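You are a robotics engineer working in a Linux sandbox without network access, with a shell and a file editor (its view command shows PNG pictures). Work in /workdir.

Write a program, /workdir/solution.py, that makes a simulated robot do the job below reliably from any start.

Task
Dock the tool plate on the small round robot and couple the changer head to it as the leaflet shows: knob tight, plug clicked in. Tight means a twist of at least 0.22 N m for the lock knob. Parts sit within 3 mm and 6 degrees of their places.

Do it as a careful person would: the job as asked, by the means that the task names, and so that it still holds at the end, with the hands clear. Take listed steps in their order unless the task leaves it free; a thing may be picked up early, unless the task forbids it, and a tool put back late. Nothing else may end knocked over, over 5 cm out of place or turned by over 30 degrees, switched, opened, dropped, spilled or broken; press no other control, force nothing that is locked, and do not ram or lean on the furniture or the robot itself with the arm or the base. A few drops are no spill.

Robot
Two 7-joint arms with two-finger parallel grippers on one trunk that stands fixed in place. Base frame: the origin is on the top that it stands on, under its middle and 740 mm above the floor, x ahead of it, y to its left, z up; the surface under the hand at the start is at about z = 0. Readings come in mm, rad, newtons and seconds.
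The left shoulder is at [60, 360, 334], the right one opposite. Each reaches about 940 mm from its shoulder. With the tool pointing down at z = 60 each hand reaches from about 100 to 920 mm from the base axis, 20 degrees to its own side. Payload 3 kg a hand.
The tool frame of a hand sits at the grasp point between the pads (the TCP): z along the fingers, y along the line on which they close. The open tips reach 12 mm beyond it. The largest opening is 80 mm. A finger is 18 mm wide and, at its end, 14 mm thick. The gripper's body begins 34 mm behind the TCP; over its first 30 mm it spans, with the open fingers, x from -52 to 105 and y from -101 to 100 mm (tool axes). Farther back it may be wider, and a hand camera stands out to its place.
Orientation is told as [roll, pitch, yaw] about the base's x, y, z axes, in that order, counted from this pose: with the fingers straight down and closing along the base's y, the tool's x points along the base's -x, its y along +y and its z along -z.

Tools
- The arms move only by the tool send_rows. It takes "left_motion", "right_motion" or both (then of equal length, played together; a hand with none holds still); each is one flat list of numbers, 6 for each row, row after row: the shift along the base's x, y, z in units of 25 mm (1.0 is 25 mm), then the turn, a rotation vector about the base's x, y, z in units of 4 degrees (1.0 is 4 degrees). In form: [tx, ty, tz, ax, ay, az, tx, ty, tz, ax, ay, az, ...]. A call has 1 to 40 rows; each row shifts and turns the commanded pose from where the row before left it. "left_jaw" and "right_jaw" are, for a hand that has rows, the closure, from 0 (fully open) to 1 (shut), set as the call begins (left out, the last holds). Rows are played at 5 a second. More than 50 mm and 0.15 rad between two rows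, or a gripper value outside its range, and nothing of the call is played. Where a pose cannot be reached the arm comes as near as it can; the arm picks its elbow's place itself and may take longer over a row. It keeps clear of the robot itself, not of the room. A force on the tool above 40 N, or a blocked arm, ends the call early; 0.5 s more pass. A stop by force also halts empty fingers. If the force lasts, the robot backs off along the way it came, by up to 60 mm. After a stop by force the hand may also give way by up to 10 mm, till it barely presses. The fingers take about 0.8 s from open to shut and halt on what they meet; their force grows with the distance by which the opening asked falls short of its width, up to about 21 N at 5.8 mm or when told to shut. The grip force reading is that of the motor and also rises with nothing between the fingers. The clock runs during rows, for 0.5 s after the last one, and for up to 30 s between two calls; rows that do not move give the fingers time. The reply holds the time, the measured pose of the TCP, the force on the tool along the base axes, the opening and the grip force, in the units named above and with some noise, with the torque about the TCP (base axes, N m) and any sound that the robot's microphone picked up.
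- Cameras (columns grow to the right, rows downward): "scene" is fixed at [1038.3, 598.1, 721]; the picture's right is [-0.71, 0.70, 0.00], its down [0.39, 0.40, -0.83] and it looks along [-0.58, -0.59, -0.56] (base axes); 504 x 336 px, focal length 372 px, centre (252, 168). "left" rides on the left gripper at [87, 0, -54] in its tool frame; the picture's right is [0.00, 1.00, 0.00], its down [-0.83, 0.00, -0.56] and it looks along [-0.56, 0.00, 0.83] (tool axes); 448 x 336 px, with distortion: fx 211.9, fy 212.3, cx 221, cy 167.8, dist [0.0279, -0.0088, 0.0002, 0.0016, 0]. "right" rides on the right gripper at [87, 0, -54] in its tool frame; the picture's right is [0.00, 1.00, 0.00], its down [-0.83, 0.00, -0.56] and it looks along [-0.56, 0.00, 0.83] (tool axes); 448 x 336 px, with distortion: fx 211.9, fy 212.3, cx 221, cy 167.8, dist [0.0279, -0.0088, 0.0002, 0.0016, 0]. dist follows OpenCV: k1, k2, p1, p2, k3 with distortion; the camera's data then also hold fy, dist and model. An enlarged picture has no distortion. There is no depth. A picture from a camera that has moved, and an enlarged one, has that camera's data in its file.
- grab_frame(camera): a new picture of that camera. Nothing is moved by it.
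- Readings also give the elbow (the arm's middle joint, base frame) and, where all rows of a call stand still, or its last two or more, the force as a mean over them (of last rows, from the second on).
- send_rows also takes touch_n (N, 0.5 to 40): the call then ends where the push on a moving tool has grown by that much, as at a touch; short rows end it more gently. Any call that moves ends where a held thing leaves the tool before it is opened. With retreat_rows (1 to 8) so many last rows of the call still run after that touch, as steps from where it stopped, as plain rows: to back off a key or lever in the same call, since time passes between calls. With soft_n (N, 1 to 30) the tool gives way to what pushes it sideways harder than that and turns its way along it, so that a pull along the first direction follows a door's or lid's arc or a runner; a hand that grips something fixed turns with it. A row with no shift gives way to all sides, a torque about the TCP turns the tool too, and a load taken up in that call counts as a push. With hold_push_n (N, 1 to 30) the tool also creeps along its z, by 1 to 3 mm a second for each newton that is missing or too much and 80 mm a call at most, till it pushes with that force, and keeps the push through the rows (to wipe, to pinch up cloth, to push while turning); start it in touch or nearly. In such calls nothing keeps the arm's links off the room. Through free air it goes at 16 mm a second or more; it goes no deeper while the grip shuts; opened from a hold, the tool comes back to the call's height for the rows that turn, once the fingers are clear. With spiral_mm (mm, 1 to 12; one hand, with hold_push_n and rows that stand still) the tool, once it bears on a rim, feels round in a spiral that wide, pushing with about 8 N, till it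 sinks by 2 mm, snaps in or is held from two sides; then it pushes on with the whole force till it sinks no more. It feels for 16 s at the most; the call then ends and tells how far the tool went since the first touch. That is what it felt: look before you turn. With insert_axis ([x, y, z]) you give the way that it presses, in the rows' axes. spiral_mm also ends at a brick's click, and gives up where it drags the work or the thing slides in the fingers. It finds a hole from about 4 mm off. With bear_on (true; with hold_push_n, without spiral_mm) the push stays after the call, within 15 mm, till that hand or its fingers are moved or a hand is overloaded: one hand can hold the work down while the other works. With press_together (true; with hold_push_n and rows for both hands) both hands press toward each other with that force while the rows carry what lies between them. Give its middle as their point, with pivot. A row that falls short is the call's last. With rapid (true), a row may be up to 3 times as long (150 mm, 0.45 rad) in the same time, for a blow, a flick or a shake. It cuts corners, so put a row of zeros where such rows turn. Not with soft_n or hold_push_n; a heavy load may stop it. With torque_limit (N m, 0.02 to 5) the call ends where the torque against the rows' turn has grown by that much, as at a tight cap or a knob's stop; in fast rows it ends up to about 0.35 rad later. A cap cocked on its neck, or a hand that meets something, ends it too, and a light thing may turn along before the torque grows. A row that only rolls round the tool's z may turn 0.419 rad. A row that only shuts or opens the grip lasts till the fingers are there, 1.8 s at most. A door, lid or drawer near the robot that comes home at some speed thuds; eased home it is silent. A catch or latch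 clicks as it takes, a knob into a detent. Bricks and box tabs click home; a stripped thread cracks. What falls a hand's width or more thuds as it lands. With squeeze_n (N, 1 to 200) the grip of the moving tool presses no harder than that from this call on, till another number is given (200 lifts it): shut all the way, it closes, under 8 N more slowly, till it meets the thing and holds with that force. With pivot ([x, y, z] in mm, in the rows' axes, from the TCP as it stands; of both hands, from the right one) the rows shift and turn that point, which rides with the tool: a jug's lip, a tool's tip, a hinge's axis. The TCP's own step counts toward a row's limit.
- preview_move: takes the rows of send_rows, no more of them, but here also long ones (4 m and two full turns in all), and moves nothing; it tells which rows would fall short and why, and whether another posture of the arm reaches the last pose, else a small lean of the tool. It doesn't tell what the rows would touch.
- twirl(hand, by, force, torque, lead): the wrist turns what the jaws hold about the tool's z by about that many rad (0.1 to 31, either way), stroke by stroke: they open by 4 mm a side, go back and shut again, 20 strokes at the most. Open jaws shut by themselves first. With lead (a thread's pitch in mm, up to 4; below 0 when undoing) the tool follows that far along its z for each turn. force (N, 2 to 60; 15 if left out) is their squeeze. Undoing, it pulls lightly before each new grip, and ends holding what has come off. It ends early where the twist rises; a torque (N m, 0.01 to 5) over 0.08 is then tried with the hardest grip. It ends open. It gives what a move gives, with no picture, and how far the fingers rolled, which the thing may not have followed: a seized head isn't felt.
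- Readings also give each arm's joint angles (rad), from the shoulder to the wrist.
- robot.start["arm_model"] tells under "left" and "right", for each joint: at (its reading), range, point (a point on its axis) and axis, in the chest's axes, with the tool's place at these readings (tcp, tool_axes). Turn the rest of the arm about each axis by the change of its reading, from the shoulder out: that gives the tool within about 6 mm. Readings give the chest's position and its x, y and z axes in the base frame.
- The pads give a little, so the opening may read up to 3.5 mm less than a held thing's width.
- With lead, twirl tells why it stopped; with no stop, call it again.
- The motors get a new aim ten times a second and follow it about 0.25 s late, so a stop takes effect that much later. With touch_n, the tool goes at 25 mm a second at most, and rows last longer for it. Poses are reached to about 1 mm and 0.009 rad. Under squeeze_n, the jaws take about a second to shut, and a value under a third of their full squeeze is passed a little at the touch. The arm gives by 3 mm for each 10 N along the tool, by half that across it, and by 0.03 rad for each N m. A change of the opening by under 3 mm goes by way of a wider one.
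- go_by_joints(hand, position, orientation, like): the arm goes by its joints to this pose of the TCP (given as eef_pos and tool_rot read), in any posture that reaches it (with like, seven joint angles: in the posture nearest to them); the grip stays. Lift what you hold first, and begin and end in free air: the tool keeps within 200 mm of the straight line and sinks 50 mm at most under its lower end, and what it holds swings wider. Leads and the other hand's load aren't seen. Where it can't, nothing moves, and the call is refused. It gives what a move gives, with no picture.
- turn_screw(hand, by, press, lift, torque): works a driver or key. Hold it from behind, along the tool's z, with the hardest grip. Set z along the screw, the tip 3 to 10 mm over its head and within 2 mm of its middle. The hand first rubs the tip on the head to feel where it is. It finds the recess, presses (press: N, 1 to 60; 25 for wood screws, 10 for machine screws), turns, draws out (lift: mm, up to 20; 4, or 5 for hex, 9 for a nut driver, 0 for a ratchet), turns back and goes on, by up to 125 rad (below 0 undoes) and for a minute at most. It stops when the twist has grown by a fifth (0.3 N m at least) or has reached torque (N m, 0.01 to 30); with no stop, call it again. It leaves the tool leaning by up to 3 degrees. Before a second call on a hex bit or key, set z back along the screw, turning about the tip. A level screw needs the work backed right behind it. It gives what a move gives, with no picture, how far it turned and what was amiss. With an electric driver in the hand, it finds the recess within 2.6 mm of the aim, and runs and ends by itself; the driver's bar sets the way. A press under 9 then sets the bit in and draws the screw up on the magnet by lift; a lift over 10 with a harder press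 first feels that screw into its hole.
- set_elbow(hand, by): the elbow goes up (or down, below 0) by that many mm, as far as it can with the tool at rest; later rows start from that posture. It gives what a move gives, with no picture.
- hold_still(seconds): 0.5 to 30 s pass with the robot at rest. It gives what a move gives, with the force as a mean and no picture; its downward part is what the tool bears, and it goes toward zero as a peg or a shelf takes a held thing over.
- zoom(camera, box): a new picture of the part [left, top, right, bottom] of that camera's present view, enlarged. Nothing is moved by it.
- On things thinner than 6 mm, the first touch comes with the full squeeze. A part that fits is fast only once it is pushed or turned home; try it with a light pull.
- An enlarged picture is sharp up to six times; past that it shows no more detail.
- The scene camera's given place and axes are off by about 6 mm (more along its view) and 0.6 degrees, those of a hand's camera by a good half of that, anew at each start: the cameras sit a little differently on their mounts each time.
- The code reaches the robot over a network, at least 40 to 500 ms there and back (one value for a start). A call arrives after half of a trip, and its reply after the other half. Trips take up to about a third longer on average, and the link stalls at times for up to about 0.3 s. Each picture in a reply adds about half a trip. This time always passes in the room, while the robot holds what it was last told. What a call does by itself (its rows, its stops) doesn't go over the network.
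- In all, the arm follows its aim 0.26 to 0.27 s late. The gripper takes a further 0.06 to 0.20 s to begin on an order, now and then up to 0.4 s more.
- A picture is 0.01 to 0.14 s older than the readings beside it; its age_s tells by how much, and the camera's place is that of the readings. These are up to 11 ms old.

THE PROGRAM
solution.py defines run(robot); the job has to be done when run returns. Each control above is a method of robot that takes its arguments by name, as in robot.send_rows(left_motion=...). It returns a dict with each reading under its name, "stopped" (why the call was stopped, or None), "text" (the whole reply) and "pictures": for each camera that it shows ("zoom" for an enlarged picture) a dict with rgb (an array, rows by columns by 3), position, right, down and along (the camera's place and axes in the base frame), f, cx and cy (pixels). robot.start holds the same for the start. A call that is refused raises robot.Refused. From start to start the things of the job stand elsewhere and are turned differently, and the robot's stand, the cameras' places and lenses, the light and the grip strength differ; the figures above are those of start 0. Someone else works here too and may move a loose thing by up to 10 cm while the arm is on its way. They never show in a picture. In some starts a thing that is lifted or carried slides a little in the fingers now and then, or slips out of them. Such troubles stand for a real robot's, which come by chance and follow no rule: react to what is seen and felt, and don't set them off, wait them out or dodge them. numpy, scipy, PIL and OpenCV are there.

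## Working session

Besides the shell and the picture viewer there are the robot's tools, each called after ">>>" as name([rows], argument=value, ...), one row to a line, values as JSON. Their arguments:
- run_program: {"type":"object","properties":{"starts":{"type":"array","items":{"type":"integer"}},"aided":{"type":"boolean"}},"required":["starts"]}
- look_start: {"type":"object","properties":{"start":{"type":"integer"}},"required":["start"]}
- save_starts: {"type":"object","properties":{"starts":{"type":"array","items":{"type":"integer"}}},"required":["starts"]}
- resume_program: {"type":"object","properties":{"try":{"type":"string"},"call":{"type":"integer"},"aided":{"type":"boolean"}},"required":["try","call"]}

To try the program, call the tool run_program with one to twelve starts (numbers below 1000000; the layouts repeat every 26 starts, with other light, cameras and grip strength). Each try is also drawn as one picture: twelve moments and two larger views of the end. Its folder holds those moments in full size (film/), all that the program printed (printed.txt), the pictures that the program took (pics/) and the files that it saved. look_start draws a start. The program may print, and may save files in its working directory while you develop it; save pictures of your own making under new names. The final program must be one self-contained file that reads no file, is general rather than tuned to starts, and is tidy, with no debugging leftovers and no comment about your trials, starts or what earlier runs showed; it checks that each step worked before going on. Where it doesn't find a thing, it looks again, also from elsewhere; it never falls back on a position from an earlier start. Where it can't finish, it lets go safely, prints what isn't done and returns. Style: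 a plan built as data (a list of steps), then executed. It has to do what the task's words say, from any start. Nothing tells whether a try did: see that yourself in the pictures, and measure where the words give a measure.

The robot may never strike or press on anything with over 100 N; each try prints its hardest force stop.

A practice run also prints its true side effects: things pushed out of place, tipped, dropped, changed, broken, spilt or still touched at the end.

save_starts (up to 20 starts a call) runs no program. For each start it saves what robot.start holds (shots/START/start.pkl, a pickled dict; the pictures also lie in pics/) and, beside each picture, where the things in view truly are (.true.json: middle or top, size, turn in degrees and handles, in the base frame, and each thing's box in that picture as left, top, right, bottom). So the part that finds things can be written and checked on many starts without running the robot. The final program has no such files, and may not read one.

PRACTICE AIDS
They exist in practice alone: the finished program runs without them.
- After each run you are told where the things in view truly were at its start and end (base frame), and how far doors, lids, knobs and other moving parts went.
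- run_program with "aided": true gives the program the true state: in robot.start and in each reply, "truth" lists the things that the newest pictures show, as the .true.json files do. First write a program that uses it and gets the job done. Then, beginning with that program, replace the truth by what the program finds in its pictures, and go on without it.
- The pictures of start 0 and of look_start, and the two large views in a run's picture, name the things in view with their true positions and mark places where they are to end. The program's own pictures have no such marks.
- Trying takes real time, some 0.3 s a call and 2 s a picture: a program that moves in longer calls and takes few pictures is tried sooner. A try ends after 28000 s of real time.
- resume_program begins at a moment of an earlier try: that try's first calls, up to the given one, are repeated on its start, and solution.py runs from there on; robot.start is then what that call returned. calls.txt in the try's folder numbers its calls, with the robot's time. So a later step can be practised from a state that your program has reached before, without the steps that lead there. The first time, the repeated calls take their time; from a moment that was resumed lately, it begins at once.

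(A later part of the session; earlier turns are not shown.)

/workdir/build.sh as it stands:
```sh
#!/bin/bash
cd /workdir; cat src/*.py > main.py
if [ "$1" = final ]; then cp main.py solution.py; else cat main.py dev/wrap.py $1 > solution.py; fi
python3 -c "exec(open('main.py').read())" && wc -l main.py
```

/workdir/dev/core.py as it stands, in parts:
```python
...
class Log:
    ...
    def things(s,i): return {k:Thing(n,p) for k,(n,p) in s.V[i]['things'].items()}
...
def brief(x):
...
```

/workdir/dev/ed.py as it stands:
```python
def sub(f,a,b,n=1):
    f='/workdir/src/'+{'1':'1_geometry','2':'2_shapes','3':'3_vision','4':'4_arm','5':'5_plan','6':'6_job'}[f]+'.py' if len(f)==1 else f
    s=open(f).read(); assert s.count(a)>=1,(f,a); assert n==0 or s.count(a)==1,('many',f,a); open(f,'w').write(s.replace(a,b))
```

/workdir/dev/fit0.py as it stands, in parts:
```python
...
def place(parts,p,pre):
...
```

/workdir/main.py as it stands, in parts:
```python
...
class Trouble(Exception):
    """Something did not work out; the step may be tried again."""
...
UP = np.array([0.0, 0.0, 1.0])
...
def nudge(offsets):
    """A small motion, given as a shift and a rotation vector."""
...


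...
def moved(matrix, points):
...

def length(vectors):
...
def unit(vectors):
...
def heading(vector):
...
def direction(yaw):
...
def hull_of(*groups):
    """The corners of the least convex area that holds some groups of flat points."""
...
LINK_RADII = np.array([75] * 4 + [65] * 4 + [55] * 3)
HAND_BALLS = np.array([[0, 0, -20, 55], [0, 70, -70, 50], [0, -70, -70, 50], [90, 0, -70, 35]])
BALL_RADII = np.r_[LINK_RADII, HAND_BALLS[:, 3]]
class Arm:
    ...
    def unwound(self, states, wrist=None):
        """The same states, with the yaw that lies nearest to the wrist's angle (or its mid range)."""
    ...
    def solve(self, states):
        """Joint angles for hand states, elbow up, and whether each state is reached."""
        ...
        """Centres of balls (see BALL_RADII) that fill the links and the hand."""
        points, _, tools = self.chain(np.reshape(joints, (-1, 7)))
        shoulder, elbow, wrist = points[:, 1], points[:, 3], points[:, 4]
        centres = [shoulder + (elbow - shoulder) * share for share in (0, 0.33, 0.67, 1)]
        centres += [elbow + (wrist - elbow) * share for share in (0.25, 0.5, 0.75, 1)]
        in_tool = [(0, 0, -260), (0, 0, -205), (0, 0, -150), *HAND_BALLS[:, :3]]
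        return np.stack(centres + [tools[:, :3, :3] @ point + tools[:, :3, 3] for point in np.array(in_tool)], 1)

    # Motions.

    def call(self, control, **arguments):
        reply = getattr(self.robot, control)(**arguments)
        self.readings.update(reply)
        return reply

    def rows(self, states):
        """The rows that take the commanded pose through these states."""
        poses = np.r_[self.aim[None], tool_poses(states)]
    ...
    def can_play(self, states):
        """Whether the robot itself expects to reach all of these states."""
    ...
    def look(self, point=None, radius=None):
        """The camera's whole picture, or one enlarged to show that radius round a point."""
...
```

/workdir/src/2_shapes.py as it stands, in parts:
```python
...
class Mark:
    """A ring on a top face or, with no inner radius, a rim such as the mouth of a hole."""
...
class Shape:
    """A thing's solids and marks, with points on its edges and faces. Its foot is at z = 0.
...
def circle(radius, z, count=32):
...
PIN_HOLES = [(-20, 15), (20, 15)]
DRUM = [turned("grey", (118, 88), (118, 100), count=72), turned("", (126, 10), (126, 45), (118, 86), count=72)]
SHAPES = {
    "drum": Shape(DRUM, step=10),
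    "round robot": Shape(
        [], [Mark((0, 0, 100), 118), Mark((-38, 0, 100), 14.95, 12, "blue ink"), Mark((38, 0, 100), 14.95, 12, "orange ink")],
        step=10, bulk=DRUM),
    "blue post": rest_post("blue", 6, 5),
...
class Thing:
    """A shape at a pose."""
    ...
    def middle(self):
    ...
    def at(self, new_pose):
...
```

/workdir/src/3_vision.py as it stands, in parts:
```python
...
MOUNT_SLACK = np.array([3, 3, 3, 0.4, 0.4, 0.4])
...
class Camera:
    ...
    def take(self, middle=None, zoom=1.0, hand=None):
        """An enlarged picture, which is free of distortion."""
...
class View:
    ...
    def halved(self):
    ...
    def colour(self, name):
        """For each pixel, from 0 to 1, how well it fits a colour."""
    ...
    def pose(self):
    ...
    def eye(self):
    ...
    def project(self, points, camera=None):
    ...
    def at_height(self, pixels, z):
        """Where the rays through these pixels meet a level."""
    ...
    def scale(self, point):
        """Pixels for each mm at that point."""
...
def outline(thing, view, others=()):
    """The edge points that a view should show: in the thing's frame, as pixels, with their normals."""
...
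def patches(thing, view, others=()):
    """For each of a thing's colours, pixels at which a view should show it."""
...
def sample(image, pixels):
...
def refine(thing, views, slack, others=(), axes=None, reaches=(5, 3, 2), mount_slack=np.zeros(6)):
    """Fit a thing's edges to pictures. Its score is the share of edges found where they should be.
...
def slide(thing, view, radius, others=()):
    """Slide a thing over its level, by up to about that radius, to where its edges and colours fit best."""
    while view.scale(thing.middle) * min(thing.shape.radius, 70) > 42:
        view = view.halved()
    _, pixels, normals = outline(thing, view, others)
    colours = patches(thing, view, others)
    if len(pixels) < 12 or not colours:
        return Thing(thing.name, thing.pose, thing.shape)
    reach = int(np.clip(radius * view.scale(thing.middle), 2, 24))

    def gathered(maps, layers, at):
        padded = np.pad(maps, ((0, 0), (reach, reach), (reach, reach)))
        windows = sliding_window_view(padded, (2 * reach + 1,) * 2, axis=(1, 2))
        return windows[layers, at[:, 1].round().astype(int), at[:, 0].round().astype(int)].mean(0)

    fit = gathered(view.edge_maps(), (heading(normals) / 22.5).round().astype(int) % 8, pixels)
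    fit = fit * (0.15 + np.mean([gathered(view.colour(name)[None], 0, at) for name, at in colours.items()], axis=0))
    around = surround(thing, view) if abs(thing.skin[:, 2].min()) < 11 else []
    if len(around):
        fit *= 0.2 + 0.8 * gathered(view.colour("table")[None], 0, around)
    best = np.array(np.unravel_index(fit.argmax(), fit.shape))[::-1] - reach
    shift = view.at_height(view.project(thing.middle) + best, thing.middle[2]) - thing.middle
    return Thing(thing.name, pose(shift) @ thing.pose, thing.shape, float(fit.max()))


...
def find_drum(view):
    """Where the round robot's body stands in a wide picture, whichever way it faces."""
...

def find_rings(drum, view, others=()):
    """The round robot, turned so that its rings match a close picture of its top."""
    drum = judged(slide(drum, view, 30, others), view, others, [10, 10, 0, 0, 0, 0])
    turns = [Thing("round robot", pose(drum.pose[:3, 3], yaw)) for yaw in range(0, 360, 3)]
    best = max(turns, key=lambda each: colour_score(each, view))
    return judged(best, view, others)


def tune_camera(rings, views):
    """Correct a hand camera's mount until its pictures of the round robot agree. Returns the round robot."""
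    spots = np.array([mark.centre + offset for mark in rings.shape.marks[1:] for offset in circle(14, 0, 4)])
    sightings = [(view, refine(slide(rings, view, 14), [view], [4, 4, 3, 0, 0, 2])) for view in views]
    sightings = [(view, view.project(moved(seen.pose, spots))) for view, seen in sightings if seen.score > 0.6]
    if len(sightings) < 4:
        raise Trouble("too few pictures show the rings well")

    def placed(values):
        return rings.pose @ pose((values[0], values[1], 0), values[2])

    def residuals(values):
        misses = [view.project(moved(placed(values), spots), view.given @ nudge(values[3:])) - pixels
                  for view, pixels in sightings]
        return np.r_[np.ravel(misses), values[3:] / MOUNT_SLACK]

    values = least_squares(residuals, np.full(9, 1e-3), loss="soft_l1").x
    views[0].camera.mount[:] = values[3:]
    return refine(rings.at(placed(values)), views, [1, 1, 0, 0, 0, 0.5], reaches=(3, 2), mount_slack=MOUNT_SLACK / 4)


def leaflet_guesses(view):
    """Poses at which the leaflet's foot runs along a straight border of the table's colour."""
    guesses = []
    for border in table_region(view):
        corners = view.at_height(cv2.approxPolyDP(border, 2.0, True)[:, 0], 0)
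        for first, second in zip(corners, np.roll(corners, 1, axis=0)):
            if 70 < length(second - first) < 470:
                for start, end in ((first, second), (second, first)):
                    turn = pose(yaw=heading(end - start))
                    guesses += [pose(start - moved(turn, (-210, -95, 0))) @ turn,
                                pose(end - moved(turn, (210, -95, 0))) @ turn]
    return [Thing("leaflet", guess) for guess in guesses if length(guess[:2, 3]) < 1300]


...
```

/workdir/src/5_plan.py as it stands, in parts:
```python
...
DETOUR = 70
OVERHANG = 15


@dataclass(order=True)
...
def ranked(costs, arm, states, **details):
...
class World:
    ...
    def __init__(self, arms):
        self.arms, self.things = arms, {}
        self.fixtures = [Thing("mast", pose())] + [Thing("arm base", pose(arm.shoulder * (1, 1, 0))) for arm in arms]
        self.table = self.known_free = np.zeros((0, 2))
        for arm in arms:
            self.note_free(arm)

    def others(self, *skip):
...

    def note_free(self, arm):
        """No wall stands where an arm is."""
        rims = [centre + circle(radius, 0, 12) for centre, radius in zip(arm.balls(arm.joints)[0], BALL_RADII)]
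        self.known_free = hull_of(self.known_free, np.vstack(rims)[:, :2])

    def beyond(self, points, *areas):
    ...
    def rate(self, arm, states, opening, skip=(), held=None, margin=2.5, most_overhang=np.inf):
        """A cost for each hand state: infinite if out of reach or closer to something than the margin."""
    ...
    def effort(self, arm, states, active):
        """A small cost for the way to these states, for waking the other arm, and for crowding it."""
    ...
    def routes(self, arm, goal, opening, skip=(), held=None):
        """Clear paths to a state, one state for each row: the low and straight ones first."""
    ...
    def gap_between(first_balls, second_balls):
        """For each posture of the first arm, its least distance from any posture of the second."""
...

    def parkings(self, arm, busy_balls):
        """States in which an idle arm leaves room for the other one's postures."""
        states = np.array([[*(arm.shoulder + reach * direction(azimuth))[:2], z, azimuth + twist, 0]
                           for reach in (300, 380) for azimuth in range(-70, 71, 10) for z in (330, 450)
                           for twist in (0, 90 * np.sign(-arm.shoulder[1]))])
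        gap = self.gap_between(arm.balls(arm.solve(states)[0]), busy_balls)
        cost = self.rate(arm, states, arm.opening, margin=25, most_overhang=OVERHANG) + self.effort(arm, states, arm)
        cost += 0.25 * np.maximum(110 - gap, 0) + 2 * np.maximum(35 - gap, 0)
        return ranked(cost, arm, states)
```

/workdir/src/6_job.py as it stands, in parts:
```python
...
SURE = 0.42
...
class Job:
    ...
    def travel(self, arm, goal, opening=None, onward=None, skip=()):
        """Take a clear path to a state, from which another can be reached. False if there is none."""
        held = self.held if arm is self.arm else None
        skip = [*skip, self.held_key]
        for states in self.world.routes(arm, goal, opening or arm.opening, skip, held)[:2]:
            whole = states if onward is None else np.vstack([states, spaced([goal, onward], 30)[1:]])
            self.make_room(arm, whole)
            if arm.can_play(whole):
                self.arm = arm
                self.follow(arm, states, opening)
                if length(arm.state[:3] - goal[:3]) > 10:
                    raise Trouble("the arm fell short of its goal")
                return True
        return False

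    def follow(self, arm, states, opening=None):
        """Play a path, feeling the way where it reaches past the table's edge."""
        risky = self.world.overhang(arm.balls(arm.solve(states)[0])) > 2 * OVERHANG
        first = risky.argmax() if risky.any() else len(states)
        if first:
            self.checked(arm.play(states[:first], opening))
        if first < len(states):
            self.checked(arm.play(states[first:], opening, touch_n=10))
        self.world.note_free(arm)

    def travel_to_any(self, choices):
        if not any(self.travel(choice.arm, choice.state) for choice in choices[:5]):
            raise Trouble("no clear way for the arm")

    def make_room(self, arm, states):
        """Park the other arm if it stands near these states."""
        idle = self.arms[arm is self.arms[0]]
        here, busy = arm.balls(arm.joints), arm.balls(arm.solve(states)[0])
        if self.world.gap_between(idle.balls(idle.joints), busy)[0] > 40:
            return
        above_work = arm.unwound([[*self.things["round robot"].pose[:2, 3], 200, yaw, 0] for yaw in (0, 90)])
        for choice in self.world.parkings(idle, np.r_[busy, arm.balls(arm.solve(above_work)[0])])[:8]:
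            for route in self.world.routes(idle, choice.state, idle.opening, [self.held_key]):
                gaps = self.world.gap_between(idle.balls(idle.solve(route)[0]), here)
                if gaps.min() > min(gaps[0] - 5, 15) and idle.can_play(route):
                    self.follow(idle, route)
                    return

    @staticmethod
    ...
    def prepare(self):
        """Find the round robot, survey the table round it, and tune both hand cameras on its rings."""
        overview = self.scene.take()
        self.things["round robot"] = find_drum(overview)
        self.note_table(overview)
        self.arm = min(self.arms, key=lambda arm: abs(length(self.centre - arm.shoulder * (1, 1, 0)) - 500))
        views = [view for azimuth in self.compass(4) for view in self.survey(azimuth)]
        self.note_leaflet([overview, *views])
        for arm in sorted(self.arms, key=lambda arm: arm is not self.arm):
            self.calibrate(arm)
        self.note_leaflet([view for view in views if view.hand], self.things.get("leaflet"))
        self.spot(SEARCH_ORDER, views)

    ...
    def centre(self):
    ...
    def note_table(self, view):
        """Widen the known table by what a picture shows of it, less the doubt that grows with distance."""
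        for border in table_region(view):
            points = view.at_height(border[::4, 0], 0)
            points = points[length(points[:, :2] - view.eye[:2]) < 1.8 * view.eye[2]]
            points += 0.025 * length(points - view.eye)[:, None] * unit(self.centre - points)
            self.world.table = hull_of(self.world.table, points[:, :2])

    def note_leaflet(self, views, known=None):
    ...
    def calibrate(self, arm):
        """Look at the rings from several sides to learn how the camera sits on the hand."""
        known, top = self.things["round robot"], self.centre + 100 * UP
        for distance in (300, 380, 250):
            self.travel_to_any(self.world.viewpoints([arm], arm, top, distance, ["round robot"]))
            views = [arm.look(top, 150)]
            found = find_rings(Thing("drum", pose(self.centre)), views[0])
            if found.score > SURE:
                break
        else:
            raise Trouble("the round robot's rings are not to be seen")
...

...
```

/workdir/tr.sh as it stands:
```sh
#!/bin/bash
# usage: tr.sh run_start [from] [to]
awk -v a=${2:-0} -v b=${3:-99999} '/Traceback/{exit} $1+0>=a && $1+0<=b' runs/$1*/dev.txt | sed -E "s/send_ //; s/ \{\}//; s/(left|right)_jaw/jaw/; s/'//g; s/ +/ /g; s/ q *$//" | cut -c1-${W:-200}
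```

```bash
cd /workdir && python3 - <<'EOF'
exec(open('/workdir/dev/ed.py').read())
sub('3','''    _, pixels, normals = outline(thing, view, others)
    colours = patches(thing, view, others)
    if len(pixels) < 12 or not colours:
        return Thing(thing.name, thing.pose, thing.shape)
    reach = int(np.clip(radius * view.scale(thing.middle), 2, 24))
''','''    points, pixels, normals = outline(thing, view, others)
    colours = patches(thing, view, others)
    if len(pixels) < 12 or not colours:
        return Thing(thing.name, thing.pose, thing.shape)
    anchor = moved(thing.pose, points.mean(0))
    reach = int(np.clip(radius * view.scale(anchor), 2, 24))
''')
sub('3','''    shift = view.at_height(view.project(thing.middle) + best, thing.middle[2]) - thing.middle''','''    shift = view.at_height(view.project(anchor) + best, anchor[2]) - anchor''')
sub('3','''    sightings = [(view, refine(slide(rings, view, 14), [view], [4, 4, 3, 0, 0, 2])) for view in views]
    sightings = [(view, view.project(moved(seen.pose, spots))) for view, seen in sightings if seen.score > 0.6]
''','''    sightings = []
    for view in views:
        seen = slide(rings, view, 14)
        for level in (view.halved(), view):
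            seen = refine(seen, [level], [4, 4, 5, 0, 0, 2], reaches=(3, 2, 2))
        if seen.score > 0.6:
            sightings.append((view, view.project(moved(seen.pose, spots))))
''')
EOF
cat > /tmp/t1.py <<'EOF'
exec(open('/workdir/dev/core.py').read())
ims=[]
for run in ('010_start0','010_start2'):
    L=Log(run); V=[L.view(i,False) for i in range(7,12)]
    f=find_rings(L.things(7)['round robot'],V[0]); print(brief(f)); t=time.time()
    f=tune_camera(f,V); print(brief(f),V[0].camera.mount.round(2),time.time()-t)
    for v in V: print('   ',brief(refine(f,[v],[2,2,2,0,0,1])))
EOF
python3 /tmp/t1.py
```

```text
round robot@[402.1, -79.5, -0.0] y-178.1 t0.0 s0.55
round robot@[400.1, -82.5, -0.0] y-178.6 t0.0 s0.61 [-0.73 -0.8   4.77  0.19 -0.5   0.48] 1.3524208068847656
    round robot@[400.0, -80.8, -0.1] y179.0 t0.0 s0.96
    round robot@[400.0, -82.6, 0.4] y-178.5 t0.0 s0.64
    round robot@[400.2, -82.4, 0.2] y-178.5 t0.0 s0.62
    round robot@[399.9, -82.4, 0.7] y-178.5 t0.0 s0.64
    round robot@[400.2, -82.7, -0.1] y-178.6 t0.0 s0.63
round robot@[428.7, -53.6, -0.0] y-89.7 t0.0 s0.85
round robot@[429.8, -50.1, -0.0] y-89.6 t0.0 s0.97 [-3.5  -0.92 -3.33  0.13  0.16  0.04] 1.0340180397033691
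    round robot@[429.3, -50.1, -0.9] y-89.6 t0.0 s0.99
    round robot@[429.8, -50.1, 0.0] y-89.6 t0.0 s0.99
    round robot@[429.8, -50.1, 0.1] y-89.6 t0.0 s0.99
    round robot@[429.8, -50.2, -0.0] y-89.6 t0.0 s0.99
    round robot@[429.8, -49.9, 0.2] y-89.6 t0.0 s0.99
```

```bash
cd /workdir && python3 - <<'EOF'
exec(open('/workdir/dev/ed.py').read())
s=open('src/3_vision.py').read()
a=s.index('def find_rings('); b=s.index('def leaflet_guesses(')
s=s[:a]+'''def ring_pixels(centre, view):
    """Where a picture shows the middles of the two rings on the round robot that stands near a place."""
    steps = np.arange(-100, 100, 0.5)
    grid = centre + np.dstack([*np.meshgrid(steps, steps), np.full((len(steps),) * 2, 100)])
    radii = np.hypot(*np.mgrid[-40:41, -40:41]) / 2
    band = np.exp(-0.5 * ((radii - 13.5) / 1.2) ** 2)
    stencil = band / band.sum() - (radii < 20) / (radii < 20).sum()
    matches = [cv2.filter2D(sample(view.colour(ring.colour), view.project(grid)), -1, stencil) for ring in RINGS]
    middles = np.array([grid.reshape(-1, 3)[match.argmax()] for match in matches])
    clear = min(match.max() for match in matches) > 0.2 and abs(length(middles[1] - middles[0]) - 76) < 7
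    return view.project(middles) if clear else None


def find_rings(centre, view):
    """The round robot, if a picture shows its rings."""
    pixels = ring_pixels(centre, view)
    if pixels is None:
        return None
    blue, orange = view.at_height(pixels, 100)
    return Thing("round robot", pose((blue + orange) / 2 - 100 * UP, heading(orange - blue)))


def tune_camera(rings, views):
    """Correct a hand camera's mount until its pictures of the round robot agree. Returns the round robot."""
    sightings = [(view, ring_pixels(rings.pose[:3, 3], view)) for view in views]
    sightings = [(view, pixels) for view, pixels in sightings if pixels is not None]
    if len(sightings) < 4:
        raise Trouble("too few pictures show the rings")

    def placed(values):
        return rings.pose @ pose((values[0], values[1], 0), values[2])

    def residuals(values):
        middles = moved(placed(values), [ring.centre for ring in RINGS])
        misses = [view.project(middles, view.given @ nudge(values[3:])) - pixels for view, pixels in sightings]
        return np.r_[np.ravel(misses), 0.5 * values[3:] / MOUNT_SLACK]

    values = least_squares(residuals, np.full(9, 1e-3), loss="soft_l1").x
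    views[0].camera.mount[:] = values[3:]
    return refine(rings.at(placed(values)), views, [1, 1, 0, 0, 0, 0.5], reaches=(3, 2), mount_slack=MOUNT_SLACK / 2)


'''+s[b:]
open('src/3_vision.py','w').write(s)
sub('2','''    "round robot": Shape(
        [], [Mark((0, 0, 100), 118), Mark((-38, 0, 100), 14.95, 12, "blue ink"), Mark((38, 0, 100), 14.95, 12, "orange ink")],
        step=10, bulk=DRUM),''','''    "round robot": Shape([], [Mark((0, 0, 100), 118), *RINGS], step=10, bulk=DRUM),''')
sub('2','''DRUM = [''','''RINGS = [Mark((-38, 0, 100), 14.95, 12, "blue ink"), Mark((38, 0, 100), 14.95, 12, "orange ink")]
DRUM = [''')
sub('6','''            found = find_rings(Thing("drum", pose(self.centre)), views[0])
            if found.score > SURE:
''','''            found = find_rings(self.centre, views[0])
            if found:
''')
sub('6','''        overview = self.scene.take()
        self.things["round robot"] = find_drum(overview)
        self.note_table(overview)
''','''        overviews = [self.scene.take(), *(arm.look() for arm in self.arms)]
        self.things["round robot"] = find_drum(overviews[0])
        self.world.note_free(overviews[0].eye[None])
        for view in overviews:
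            self.note_table(view)
''')
sub('6','self.note_leaflet([overview, *views])','self.note_leaflet(overviews + views)')
sub('6','''            points = points[length(points[:, :2] - view.eye[:2]) < 1.8 * view.eye[2]]
            points += 0.025 * length(points - view.eye)[:, None] * unit(self.centre - points)
            self.world.table = hull_of(self.world.table, points[:, :2])''','''            doubt = 5 + 0.012 * length(points - view.eye) ** 2 / view.eye[2]
            points += doubt[:, None] * unit(self.centre - points)
            self.world.table = hull_of(self.world.table, points[doubt < 60, :2])''')
sub('6','''            self.make_room(arm, whole)
            if arm.can_play(whole):''','''            if self.make_room(arm, whole) and arm.can_play(whole):''')
sub('6','''        self.world.note_free(arm)
''','''        self.world.note_free(arm.silhouette())
''')
sub('6','''        """Park the other arm if it stands near these states."""
        idle = self.arms[arm is self.arms[0]]
        here, busy = arm.balls(arm.joints), arm.balls(arm.solve(states)[0])
        if self.world.gap_between(idle.balls(idle.joints), busy)[0] > 40:
            return
        above_work = arm.unwound([[*self.things["round robot"].pose[:2, 3], 200, yaw, 0] for yaw in (0, 90)])
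        for choice in self.world.parkings(idle, np.r_[busy, arm.balls(arm.solve(above_work)[0])])[:8]:
            for route in self.world.routes(idle, choice.state, idle.opening, [self.held_key]):
                gaps = self.world.gap_between(idle.balls(idle.solve(route)[0]), here)
                if gaps.min() > min(gaps[0] - 5, 15) and idle.can_play(route):
                    self.follow(idle, route)
                    return
''','''        """Park the other arm if it stands near these states. False if it cannot get out of the way."""
        idle = self.arms[arm is self.arms[0]]
        here, busy = arm.balls(arm.joints), arm.balls(arm.solve(states)[0])
        least = min(ARM_GAP, self.world.gap_between(idle.balls(idle.joints), here)[0] - 3)
        if self.world.gap_between(idle.balls(idle.joints), busy)[0] > least:
            return True
        at_work = arm.balls(arm.solve(arm.unwound([[*self.centre[:2], 220, yaw, 0] for yaw in (0, 90, 180, 270)]))[0])
        for choice in self.world.parkings(idle, busy, at_work)[:6]:
            for route in self.world.routes(idle, choice.state, idle.opening, [self.held_key]):
                if self.world.gap_between(idle.balls(idle.solve(route)[0]), here).min() > least and idle.can_play(route):
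                    self.follow(idle, route)
                    return True
        return False
''')
sub('5','''        self.table = self.known_free = np.zeros((0, 2))
        for arm in arms:
            self.note_free(arm)
''','''        self.table = self.known_free = np.zeros((0, 2))
        self.note_free(np.vstack([arm.silhouette() for arm in arms] + [thing.skin for thing in self.fixtures]))
''')
sub('5','''    def note_free(self, arm):
        """No wall stands where an arm is."""
        rims = [centre + circle(radius, 0, 12) for centre, radius in zip(arm.balls(arm.joints)[0], BALL_RADII)]
        self.known_free = hull_of(self.known_free, np.vstack(rims)[:, :2])
''','''    def note_free(self, points):
        """No wall stands between points that lie inside the room."""
        self.known_free = hull_of(self.known_free, points[:, :2])
''')
sub('4','''    # Motions.
''','''    def silhouette(self):
        """Points round the arm as it stands now."""
        return np.vstack([centre + circle(radius, 0, 12) for centre, radius in zip(self.balls(self.joints)[0], BALL_RADII)])

    # Motions.
''')
s=open('src/5_plan.py').read()
a=s.index('    def parkings(')
s=s[:a]+'''    def parkings(self, arm, needed, wanted):
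        """States in which an idle arm leaves room for postures that the other one needs, and may want later."""
        states = np.array([[*(arm.shoulder + reach * direction(azimuth))[:2], z, azimuth + twist, 0]
                           for reach in (290, 380) for azimuth in range(-90, 91, 10) for z in (330, 470)
                           for twist in (0, 90, -90)])
        balls = arm.balls(arm.solve(states)[0])
        gap = self.gap_between(balls, needed)
        states, balls, gap = (values[gap > ARM_GAP + 5] for values in (states, balls, gap))
        if not len(states):
            return []
        cost = self.rate(arm, states, arm.opening, margin=25, most_overhang=OVERHANG) + self.effort(arm, states, arm)
        cost += 0.15 * np.maximum(130 - gap, 0) + 0.15 * np.maximum(130 - self.gap_between(balls, wanted), 0)
        return ranked(cost, arm, states)


'''
open('src/5_plan.py','w').write(s)
sub('5','OVERHANG = 15\n','OVERHANG = 15\nARM_GAP = 35\n')
sub('4','HAND_BALLS = np.array([[0, 0, -20, 55], [0, 70, -70, 50], [0, -70, -70, 50], [90, 0, -70, 35]])','HAND_BALLS = np.array([[0, 0, -20, 55], [0, 62, -70, 50], [0, -62, -70, 50], [90, 0, -65, 30]])')
sub('6',"for choice in choices[:5]):\n            raise","for choice in choices[:8]):\n            raise")
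EOF
cat > /tmp/t1.py <<'EOF'
exec(open('/workdir/dev/core.py').read())
ims=[]
for run in ('010_start0','010_start2'):
    L=Log(run); V=[L.view(i,False) for i in range(7,12)]
    f=find_rings(L.things(7)['round robot'].pose[:3,3],V[0]); print(brief(f)); t=time.time()
    f=tune_camera(f,V); print(brief(f),V[0].camera.mount.round(2),time.time()-t)
    for v in V: print('   ',brief(refine(f,[v],[2,2,2,0,0,1])))
EOF
python3 /tmp/t1.py
```

```text
round robot@[403.1, -81.1, -0.0] y179.3 t0.0 s0.00
round robot@[400.0, -81.0, -0.0] y179.9 t0.0 s0.95 [-0.64 -2.21  5.27 -0.19 -0.33 -0.32] 1.024961233139038
    round robot@[399.9, -81.6, -0.6] y179.8 t0.0 s0.98
    round robot@[399.9, -81.1, -0.0] y179.9 t0.0 s0.97
    round robot@[400.0, -81.0, 0.2] y179.8 t0.0 s0.95
    round robot@[399.9, -81.0, 0.2] y179.9 t0.0 s0.95
    round robot@[400.0, -81.1, 0.0] y179.8 t0.0 s0.96
round robot@[428.7, -53.4, 0.0] y-89.6 t0.0 s0.00
round robot@[429.8, -50.1, 0.0] y-89.7 t0.0 s0.97 [-3.52 -0.93 -3.34  0.13  0.14  0.16] 0.9890158176422119
    round robot@[429.3, -50.2, -0.9] y-89.8 t0.0 s0.99
    round robot@[429.8, -50.1, 0.0] y-89.8 t0.0 s0.99
    round robot@[429.8, -50.1, 0.1] y-89.7 t0.0 s0.99
    round robot@[429.9, -50.2, -0.0] y-89.7 t0.0 s0.99
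    round robot@[429.8, -50.0, 0.1] y-89.7 t0.0 s0.99
```

```bash
cd /workdir && ./build.sh
```

```text
1701 main.py
```

>>> run_program(starts=[0,4,2], aided=true)

```text
start 0: the program ran to its end; ended at 585 s after 246 calls; force stops 0; side effects: none; picture: runs/011_start0/film.png
truly, at the start (base frame, mm): blue rest post middle [593.0, -148.0, 25.0], turned 31.0 degrees; orange rest post middle [674.0, 76.0, 25.0], turned -37.0 degrees; oval tool plate middle [169.0, 127.0, 27.0], turned 38.0 degrees; guide pin middle [820.0, -92.0, 18.0], turned -58.0 degrees; guide pin middle [481.0, -268.0, 18.0], turned 168.0 degrees; changer head middle [157.0, -74.0, 13.0], turned -146.0 degrees; lock knob middle [576.0, 35.0, 9.0], turned -46.0 degrees; code plug middle [620.0, 140.0, 22.0], turned -117.0 degrees; leaflet middle [736.0, -381.0, 133.0], turned -172.0 degrees; small round robot middle [400.0, -80.0, 50.0], turned -180.0 degrees; peg holder middle [670.0, -60.0, 9.0], turned -180.0 degrees
truly, at the end (base frame, mm): blue rest post middle [438.0, -80.0, 113.0], turned 168.0 degrees; orange rest post middle [362.0, -80.0, 113.0], turned -24.0 degrees; oval tool plate middle [401.0, -81.0, 151.0], turned 180.0 degrees; guide pin middle [381.0, -96.0, 146.0], turned -162.0 degrees; changer head middle [403.0, -81.0, 153.0], turned -180.0 degrees; lock knob middle [401.0, -81.0, 175.0], turned -11.0 degrees; code plug middle [337.0, -81.0, 178.0], turned -117.0 degrees; small round robot middle [400.0, -80.0, 50.0], turned 180.0 degrees; peg holder middle [670.0, -60.0, 9.0], turned -180.0 degrees
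real 741 s cpu 94 s from 17:17:39

start 4: the program ran to its end; ended at 567 s after 303 calls; force stops 0; side effects: none; picture: runs/011_start4/film.png
truly, at the start (base frame, mm): blue rest post middle [499.0, -17.0, 25.0], turned -69.0 degrees; orange rest post middle [173.0, -120.0, 25.0], turned 177.0 degrees; oval tool plate middle [320.0, -400.0, 27.0], turned -75.0 degrees; guide pin middle [252.0, 43.0, 18.0], turned 161.0 degrees; guide pin middle [490.0, 146.0, 18.0], turned 177.0 degrees; changer head middle [489.0, -487.0, 13.0], turned -37.0 degrees; lock knob middle [150.0, -192.0, 9.0], turned 64.0 degrees; code plug middle [440.0, 59.0, 22.0], turned 35.0 degrees; leaflet middle [669.0, -50.0, 133.0], turned -103.0 degrees; peg holder middle [360.0, 70.0, 9.0], turned -90.0 degrees; small round robot middle [380.0, -200.0, 50.0], turned -90.0 degrees
truly, at the end (base frame, mm): blue rest post middle [380.0, -161.0, 113.0], turned -9.0 degrees; oval tool plate middle [380.0, -199.0, 151.0], turned -90.0 degrees; guide pin middle [396.0, -179.0, 146.0], turned 146.0 degrees; guide pin middle [396.0, -219.0, 146.0], turned -168.0 degrees; changer head middle [381.0, -196.0, 153.0], turned -90.0 degrees; lock knob middle [150.0, -200.0, 9.0], turned 61.0 degrees; code plug middle [440.0, 59.0, 22.0], turned 35.0 degrees; small round robot middle [380.0, -200.0, 50.0], turned -90.0 degrees; peg holder middle [360.0, 70.0, 9.0], turned -90.0 degrees; leaflet middle [669.0, -50.0, 133.0], turned -103.0 degrees
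knob: the knob has to be gripped anew
knob: the knob has to be gripped anew
knob: the knob has to be gripped anew
knob: the knob has to be gripped anew
knob: the knob has to be gripped anew
knob: the knob has to be gripped anew
knob: the knob has to be gripped anew
real 601 s cpu 169 s from 17:17:38

start 2: the program ran to its end; ended at 270 s after 154 calls; force stops 0; side effects: none; picture: runs/011_start2/film.png
truly, at the start (base frame, mm): blue rest post middle [525.0, 357.0, 25.0], turned -151.0 degrees; orange rest post middle [241.0, 66.0, 25.0], turned -159.0 degrees; oval tool plate middle [348.0, -291.0, 27.0], turned -128.0 degrees; guide pin middle [498.0, 124.0, 18.0], turned 18.0 degrees; guide pin middle [343.0, 352.0, 18.0], turned 138.0 degrees; changer head middle [575.0, -292.0, 13.0], turned -57.0 degrees; lock knob middle [144.0, 34.0, 9.0], turned 85.0 degrees; code plug middle [551.0, 134.0, 22.0], turned -10.0 degrees; small round robot middle [430.0, -50.0, 50.0], turned -90.0 degrees; leaflet middle [715.0, 309.0, 133.0], turned -93.0 degrees; peg holder middle [410.0, 220.0, 9.0], turned -90.0 degrees
truly, at the end (base frame, mm): blue rest post middle [430.0, -12.0, 113.0], turned -61.0 degrees; oval tool plate middle [430.0, -50.0, 151.0], turned -90.0 degrees; guide pin middle [498.0, 124.0, 18.0], turned 18.0 degrees; guide pin middle [445.0, -30.0, 146.0], turned -165.0 degrees; changer head middle [575.0, -292.0, 13.0], turned -57.0 degrees; lock knob middle [144.0, 34.0, 9.0], turned 85.0 degrees; code plug middle [551.0, 134.0, 22.0], turned -10.0 degrees; peg holder middle [410.0, 220.0, 9.0], turned -90.0 degrees; leaflet middle [715.0, 309.0, 133.0], turned -93.0 degrees; small round robot middle [430.0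, -50.0, 50.0], turned -90.0 degrees
pin 2: the pin 2 is not where it was
pin 2: the pin 2 is not where it was
pin 2: the pin 2 is not where it was
pin 2: the pin 2 is out of reach
pin 2: the pin 2 is out of reach
pin 2: the pin 2 is out of reach
pin 2: the pin 2 is out of reach
real 291 s cpu 92 s from 17:17:38
```

View /workdir/runs/011_start0/film.png

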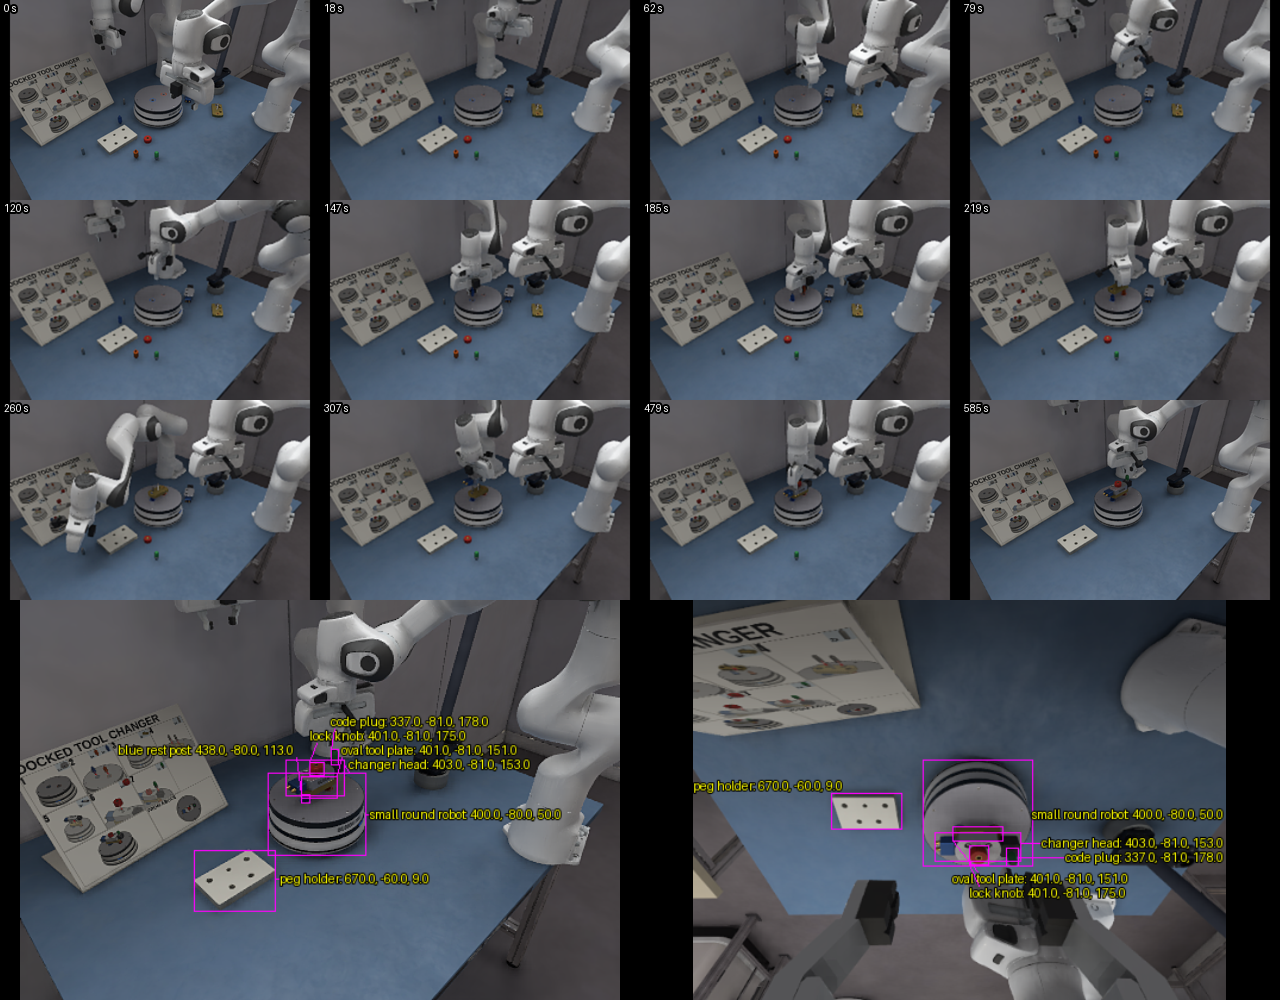

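```bash
cd /workdir; W=260 ./tr.sh 011_start0 | grep -v "pic [0-9]" | sed -E 's/ q \[[^]]*\]//; s/F \[[^]]*\] //' | awk '$1<200' | cut -c1-330
```

```text
 0.0 prepare
 0.0 survey -1.4210854715202004e-14
 0.0 l 6 {jaw: 0.0} [505.2, -28.2, 370.1] [0.1, -12.0, -19.9] w 80.1
 6.4 survey -90.00000000000007
 6.4 r 14 [432.9, -424.4, 470.5] [0.1, 0.0, -100.3] w 80.0 
 11.6 l 10 {jaw: 0.0} [381.1, -193.1, 372.9] [0.0, -11.7, -90.1] w 80.1
 14.6 survey -180.0
 14.6 l 10 {jaw: 0.0} [263.4, -23.1, 372.9] [0.0, -11.9, -160.1] w 80.1
 18.3 survey -270.0
 18.3 l 14 [432.2, 296.2, 332.0] [0.1, -0.3, -100.1] w 80.1 
 23.8 r 32 {jaw: 0.0} [383.3, 31.9, 369.9] [-0.1, -12.0, 90.3] w 80.0 
 31.2 note_leaflet 
 31.2 => note_leaflet leaflet@[733.9, -382.5, 0.0] y-171.2 t0.0 s213.44 cpu 24.0
 31.2 calibrate right
 31.2 r 3 [385.5, -95.1, 328.1] [0.0, -0.3, 90.1] w 80.0
 57.7 r 9 [361.9, -63.6, 186.2] [0.2, 0.1, 155.3] w 80.0
 61.1 r 6 [385.1, -55.0, 240.0] [0.1, 4.9, 115.0] w 80.0
 63.7 r 12 [435.6, -62.1, 182.7] [0.0, 5.4, 24.5] w 80.0 
 67.5 r 13 [401.9, -93.5, 242.9] [-0.2, -0.2, -65.1] w 80.0 
 71.6 => calibrate round robot@[400.1, -80.1, 0.0] y180.0 t0.0 s0.92 mount [-3.11 -2.26 -0.45 -0.25 -0.14 0.03] bias [0. 0. 0.] cpu 2.5
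 71.6 calibrate left
 71.6 r 8 [435.0, -428.3, 328.7] [-0.3, 0.0, -99.6] w 80.0
 76.3 l 7 [400.3, -10.0, 314.3] [0.0, -14.8, -89.9] w 80.1
 78.8 l 16 [435.9, -66.4, 185.8] [0.1, 0.1, 25.0] w 80.1 
 83.5 l 13 [415.4, -105.7, 240.7] [-0.2, 4.7, -64.9] w 80.1 
 87.6 l 19 [363.8, -62.6, 184.6] [0.0, 5.1, 155.0] w 80.1 
 92.9 l 6 [396.1, -67.4, 242.4] [0.0, -0.1, 114.8] w 80.1
 95.7 => calibrate round robot@[400.1, -80.1, 0.0] y180.0 t0.0 s0.92 mount [-0.84 -2.21 5.28 -0.17 -0.3 -0.18] bias [0.31 1. 0. ] cpu 3.1
 95.7 note_leaflet leaflet@[733.9, -382.5, 0.0] y-171.2 t0.0 s213.44
 95.7 => note_leaflet leaflet@[738.0, -386.4, 0.0] y-172.2 t0.0 s0.65 cpu 0.1
 95.7 spot 
 95.7 => spot holder@[669.7, -61.1, -0.0] y-0.3 t0.0 s0.87; plate@[170.7, 124.7, -0.0] y38.0 t0.0 s0.85; head@[155.3, -77.0, -0.0] y-146.2 t0.0 s0.85; knob@[576.1, 35.5, 0.0] y0.0 t0.0 s0.69; plug@[620.3, 139.0, -0.0] y0.0 t0.0 s0.91; blue post@[592.3, -148.7,
 95.7 => prepare cpu 49.9
 95.7 carry_out blue post
 95.7 fetch blue post
 95.7 find blue post
 95.7 l 19 [417.0, 228.1, 331.0] [-0.2, -0.3, -109.9] w 80.1 
 124.2 r 9 {jaw: 0.5} [591.0, -147.5, 86.2] [0.1, 0.0, -60.1] w 40.1
 127.7 pick blue post right c32 [592.0, -149.0, 28.0, -60.0, 0.0] w20 dTrue
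 127.7 look_again blue post
 127.7 => look_again blue post@[593.2, -148.3, 0.0] y0.0 t0.0 s0.90 cpu 0.2
 127.7 r 1 [591.9, -146.0, 75.0] [0.0, 0.0, -60.1] w 40.1
 130.0 r 1 [593.2, -149.1, 74.8] [0.1, 0.0, -60.1] w 40.1
 130.9 r 10 {touch_n: 6} [594.2, -149.7, 28.2] [0.1, 0.0, -60.1] w 40.1
 133.7 look_again blue post
 133.7 => look_again blue post@[592.8, -147.7, 0.0] y0.0 t0.0 s0.85 cpu 0.1
 133.7 r 1 [593.5, -148.2, 28.1] [0.1, 0.0, -59.6] w 40.1
 134.9 r 1 [592.2, -148.2, 27.0] [0.1, 0.0, -60.2] w 40.1
 135.9 r 1 [592.9, -149.0, 28.0] [0.1, 0.0, -60.1] w 40.1
 136.8 r 1 [593.1, -147.2, 28.1] [0.0, 0.0, -60.1] w 40.1
 137.7 r 3 {jaw: 1.0} [593.2, -147.2, 28.1] [-0.4, -0.1, -60.1] w 19.6
 139.2 r 3 [593.7, -147.1, 82.8] [-0.5, -0.1, -60.2] w 19.6
 140.5 => fetch cpu 8.6
 140.5 set_in blue post
 140.5 line_up blue post
 140.5 r 23 [438.5, -81.1, 150.7] [0.2, -0.1, 75.0] w 19.6 
 147.3 r 2 {touch_n: 5} [438.4, -80.9, 137.6] [0.0, 0.1, 75.2] w 19.6
 148.5 look_in_hand
 148.5 => look_in_hand blue post@[-0.3, -0.1, 28.1] y180.0 t179.7 s0.89 lean 0.3 cpu 0.8
 148.5 adjust round robot 
 148.5 => adjust round robot@[400.3, -80.3, 0.0] y-180.0 t0.0 s0.97 cpu 0.1
 148.5 r 1 {touch_n: 5} [438.7, -80.5, 133.0] [-0.2, -0.3, 75.3] w 19.6
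 150.6 r 1 [437.4, -80.4, 132.5] [-0.2, -0.3, 75.3] w 19.6
 151.6 r 1 [437.4, -80.4, 132.3] [-0.2, -0.2, 74.7] w 19.6
 152.5 r 1 [437.7, -80.5, 131.5] [0.2, -0.5, 74.7] w 19.6
 153.6 lower blue post 8
 153.6 r 10 {touch_n: 8} [438.2, -80.4, 116.0] [0.2, -0.5, 74.7] w 19.6 q stopped in row 10 (right hand): the force on the tool changed by as much as was asked; the commanded pose now 
 156.4 => lower foot 87.9 seat 88.0 cpu 0.0
 156.4 let_go
 156.4 r 3 {jaw: 0.6} [438.2, -80.5, 116.0] [0.2, -0.5, 74.7] w 32.5
 157.7 r 3 [438.4, -78.3, 172.2] [-0.2, -0.3, 74.8] w 32.5
 159.0 confirm blue post
 159.0 => confirm blue post@[438.8, -80.1, 88.0] y-180.0 t0.0 s0.93 seat [438.3 -80.3 88. ] cpu 0.2
 159.0 => carry_out cpu 10.9
 159.0 carry_out orange post
 159.0 fetch orange post
 159.0 find orange post
 159.0 r 10 {jaw: 0.5} [676.1, 75.1, 84.7] [0.0, 0.0, 75.1] w 40.7
 163.8 pick orange post right c22 [675.0, 75.0, 28.0, 75.0, 0.0] w20 dTrue
 163.8 look_again orange post
 163.8 => look_again orange post@[674.6, 76.2, -0.0] y0.0 t0.0 s0.90 cpu 0.2
 163.8 r 1 [673.5, 75.5, 74.7] [0.1, 0.1, 75.1] w 40.7
 165.2 r 1 [675.0, 75.2, 74.7] [0.1, 0.1, 75.1] w 40.7
 166.2 r 10 {touch_n: 6} [674.5, 74.9, 27.4] [0.1, 0.1, 75.1] w 40.7
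 168.9 look_again orange post
 168.9 => look_again orange post@[674.8, 76.2, -0.0] y0.0 t0.0 s0.84 cpu 0.1
 168.9 r 1 [675.4, 75.4, 28.3] [0.1, 0.1, 75.1] w 40.7
 170.2 r 1 [675.3, 75.5, 27.0] [0.1, 0.1, 75.1] w 40.7
 171.1 r 1 [675.0, 77.1, 28.4] [-0.2, -0.4, 75.1] w 40.7
 172.0 r 1 [674.3, 76.4, 28.1] [0.1, 0.1, 74.6] w 40.7
 172.9 r 3 {jaw: 1.0} [674.3, 76.4, 27.9] [0.1, 0.1, 74.6] w 19.3
 174.6 r 3 [673.8, 76.3, 82.6] [0.1, 0.1, 74.6] w 19.3
 176.0 set_in orange post
 176.0 line_up orange post
 176.0 r 18 [363.0, -79.9, 150.7] [-0.4, 0.0, 90.0] w 19.3 
 182.0 r 2 {touch_n: 5} [362.3, -80.6, 136.7] [-0.3, 0.0, 90.0] w 19.3
 183.2 look_in_hand
 183.2 => look_in_hand orange post@[-0.2, -0.4, 28.1] y180.0 t179.7 s0.89 lean 0.3 cpu 0.8
 183.2 adjust round robot 
 183.2 => adjust round robot@[400.3, -80.1, 0.0] y180.0 t0.0 s0.93 cpu 0.1
 183.2 r 1 {touch_n: 5} [362.2, -80.4, 132.8] [0.0, 0.4, 90.0] w 19.3
 185.2 r 1 [361.5, -79.6, 132.7] [0.0, 0.4, 90.0] w 19.3
 186.1 r 1 [361.7, -79.5, 131.5] [0.0, 0.4, 90.0] w 19.3
 187.1 r 1 [362.2, -80.3, 131.4] [0.0, 0.4, 90.0] w 19.3
 188.0 lower orange post 8
 188.0 r 10 {touch_n: 8} [362.9, -80.0, 126.5] [0.1, 0.3, 90.1] w 19.3 q stopped in row 6 (right hand): the force on the tool changed by as much as was asked; the commanded pose now l 
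 189.9 r 3 {hold_push_n: 12, spiral_mm: 3, insert_axis: [0, 0, -1]} [362.3, -79.9, 116.0] [-0.2, 0.2, 89.9] w 19.3 q stopped in row 3 (right hand): it sank and bears again, or is held from two sides; the commanded pose is now t [the right to
 193.1 => lower foot 87.9 seat 88.0 cpu 0.0
 193.1 let_go
 193.1 r 3 {jaw: 0.6} [362.3, -79.9, 115.8] [-0.2, 0.2, 89.9] w 32.4
 194.4 r 3 [360.2, -79.8, 171.9] [-0.2, 0.1, 89.9] w 32.4
 195.7 confirm orange post
 195.7 => confirm orange post@[362.7, -80.2, 88.0] y180.0 t0.0 s0.93 seat [362.3 -80.1 88. ] cpu 0.1
 195.7 => carry_out cpu 4.1
 195.7 carry_out plate
 195.7 fetch plate
 195.7 find plate
 195.7 r 13 {jaw: 0.65} [169.7, 126.5, 93.1] [0.1, -0.1, 15.1] w 28.6 
```

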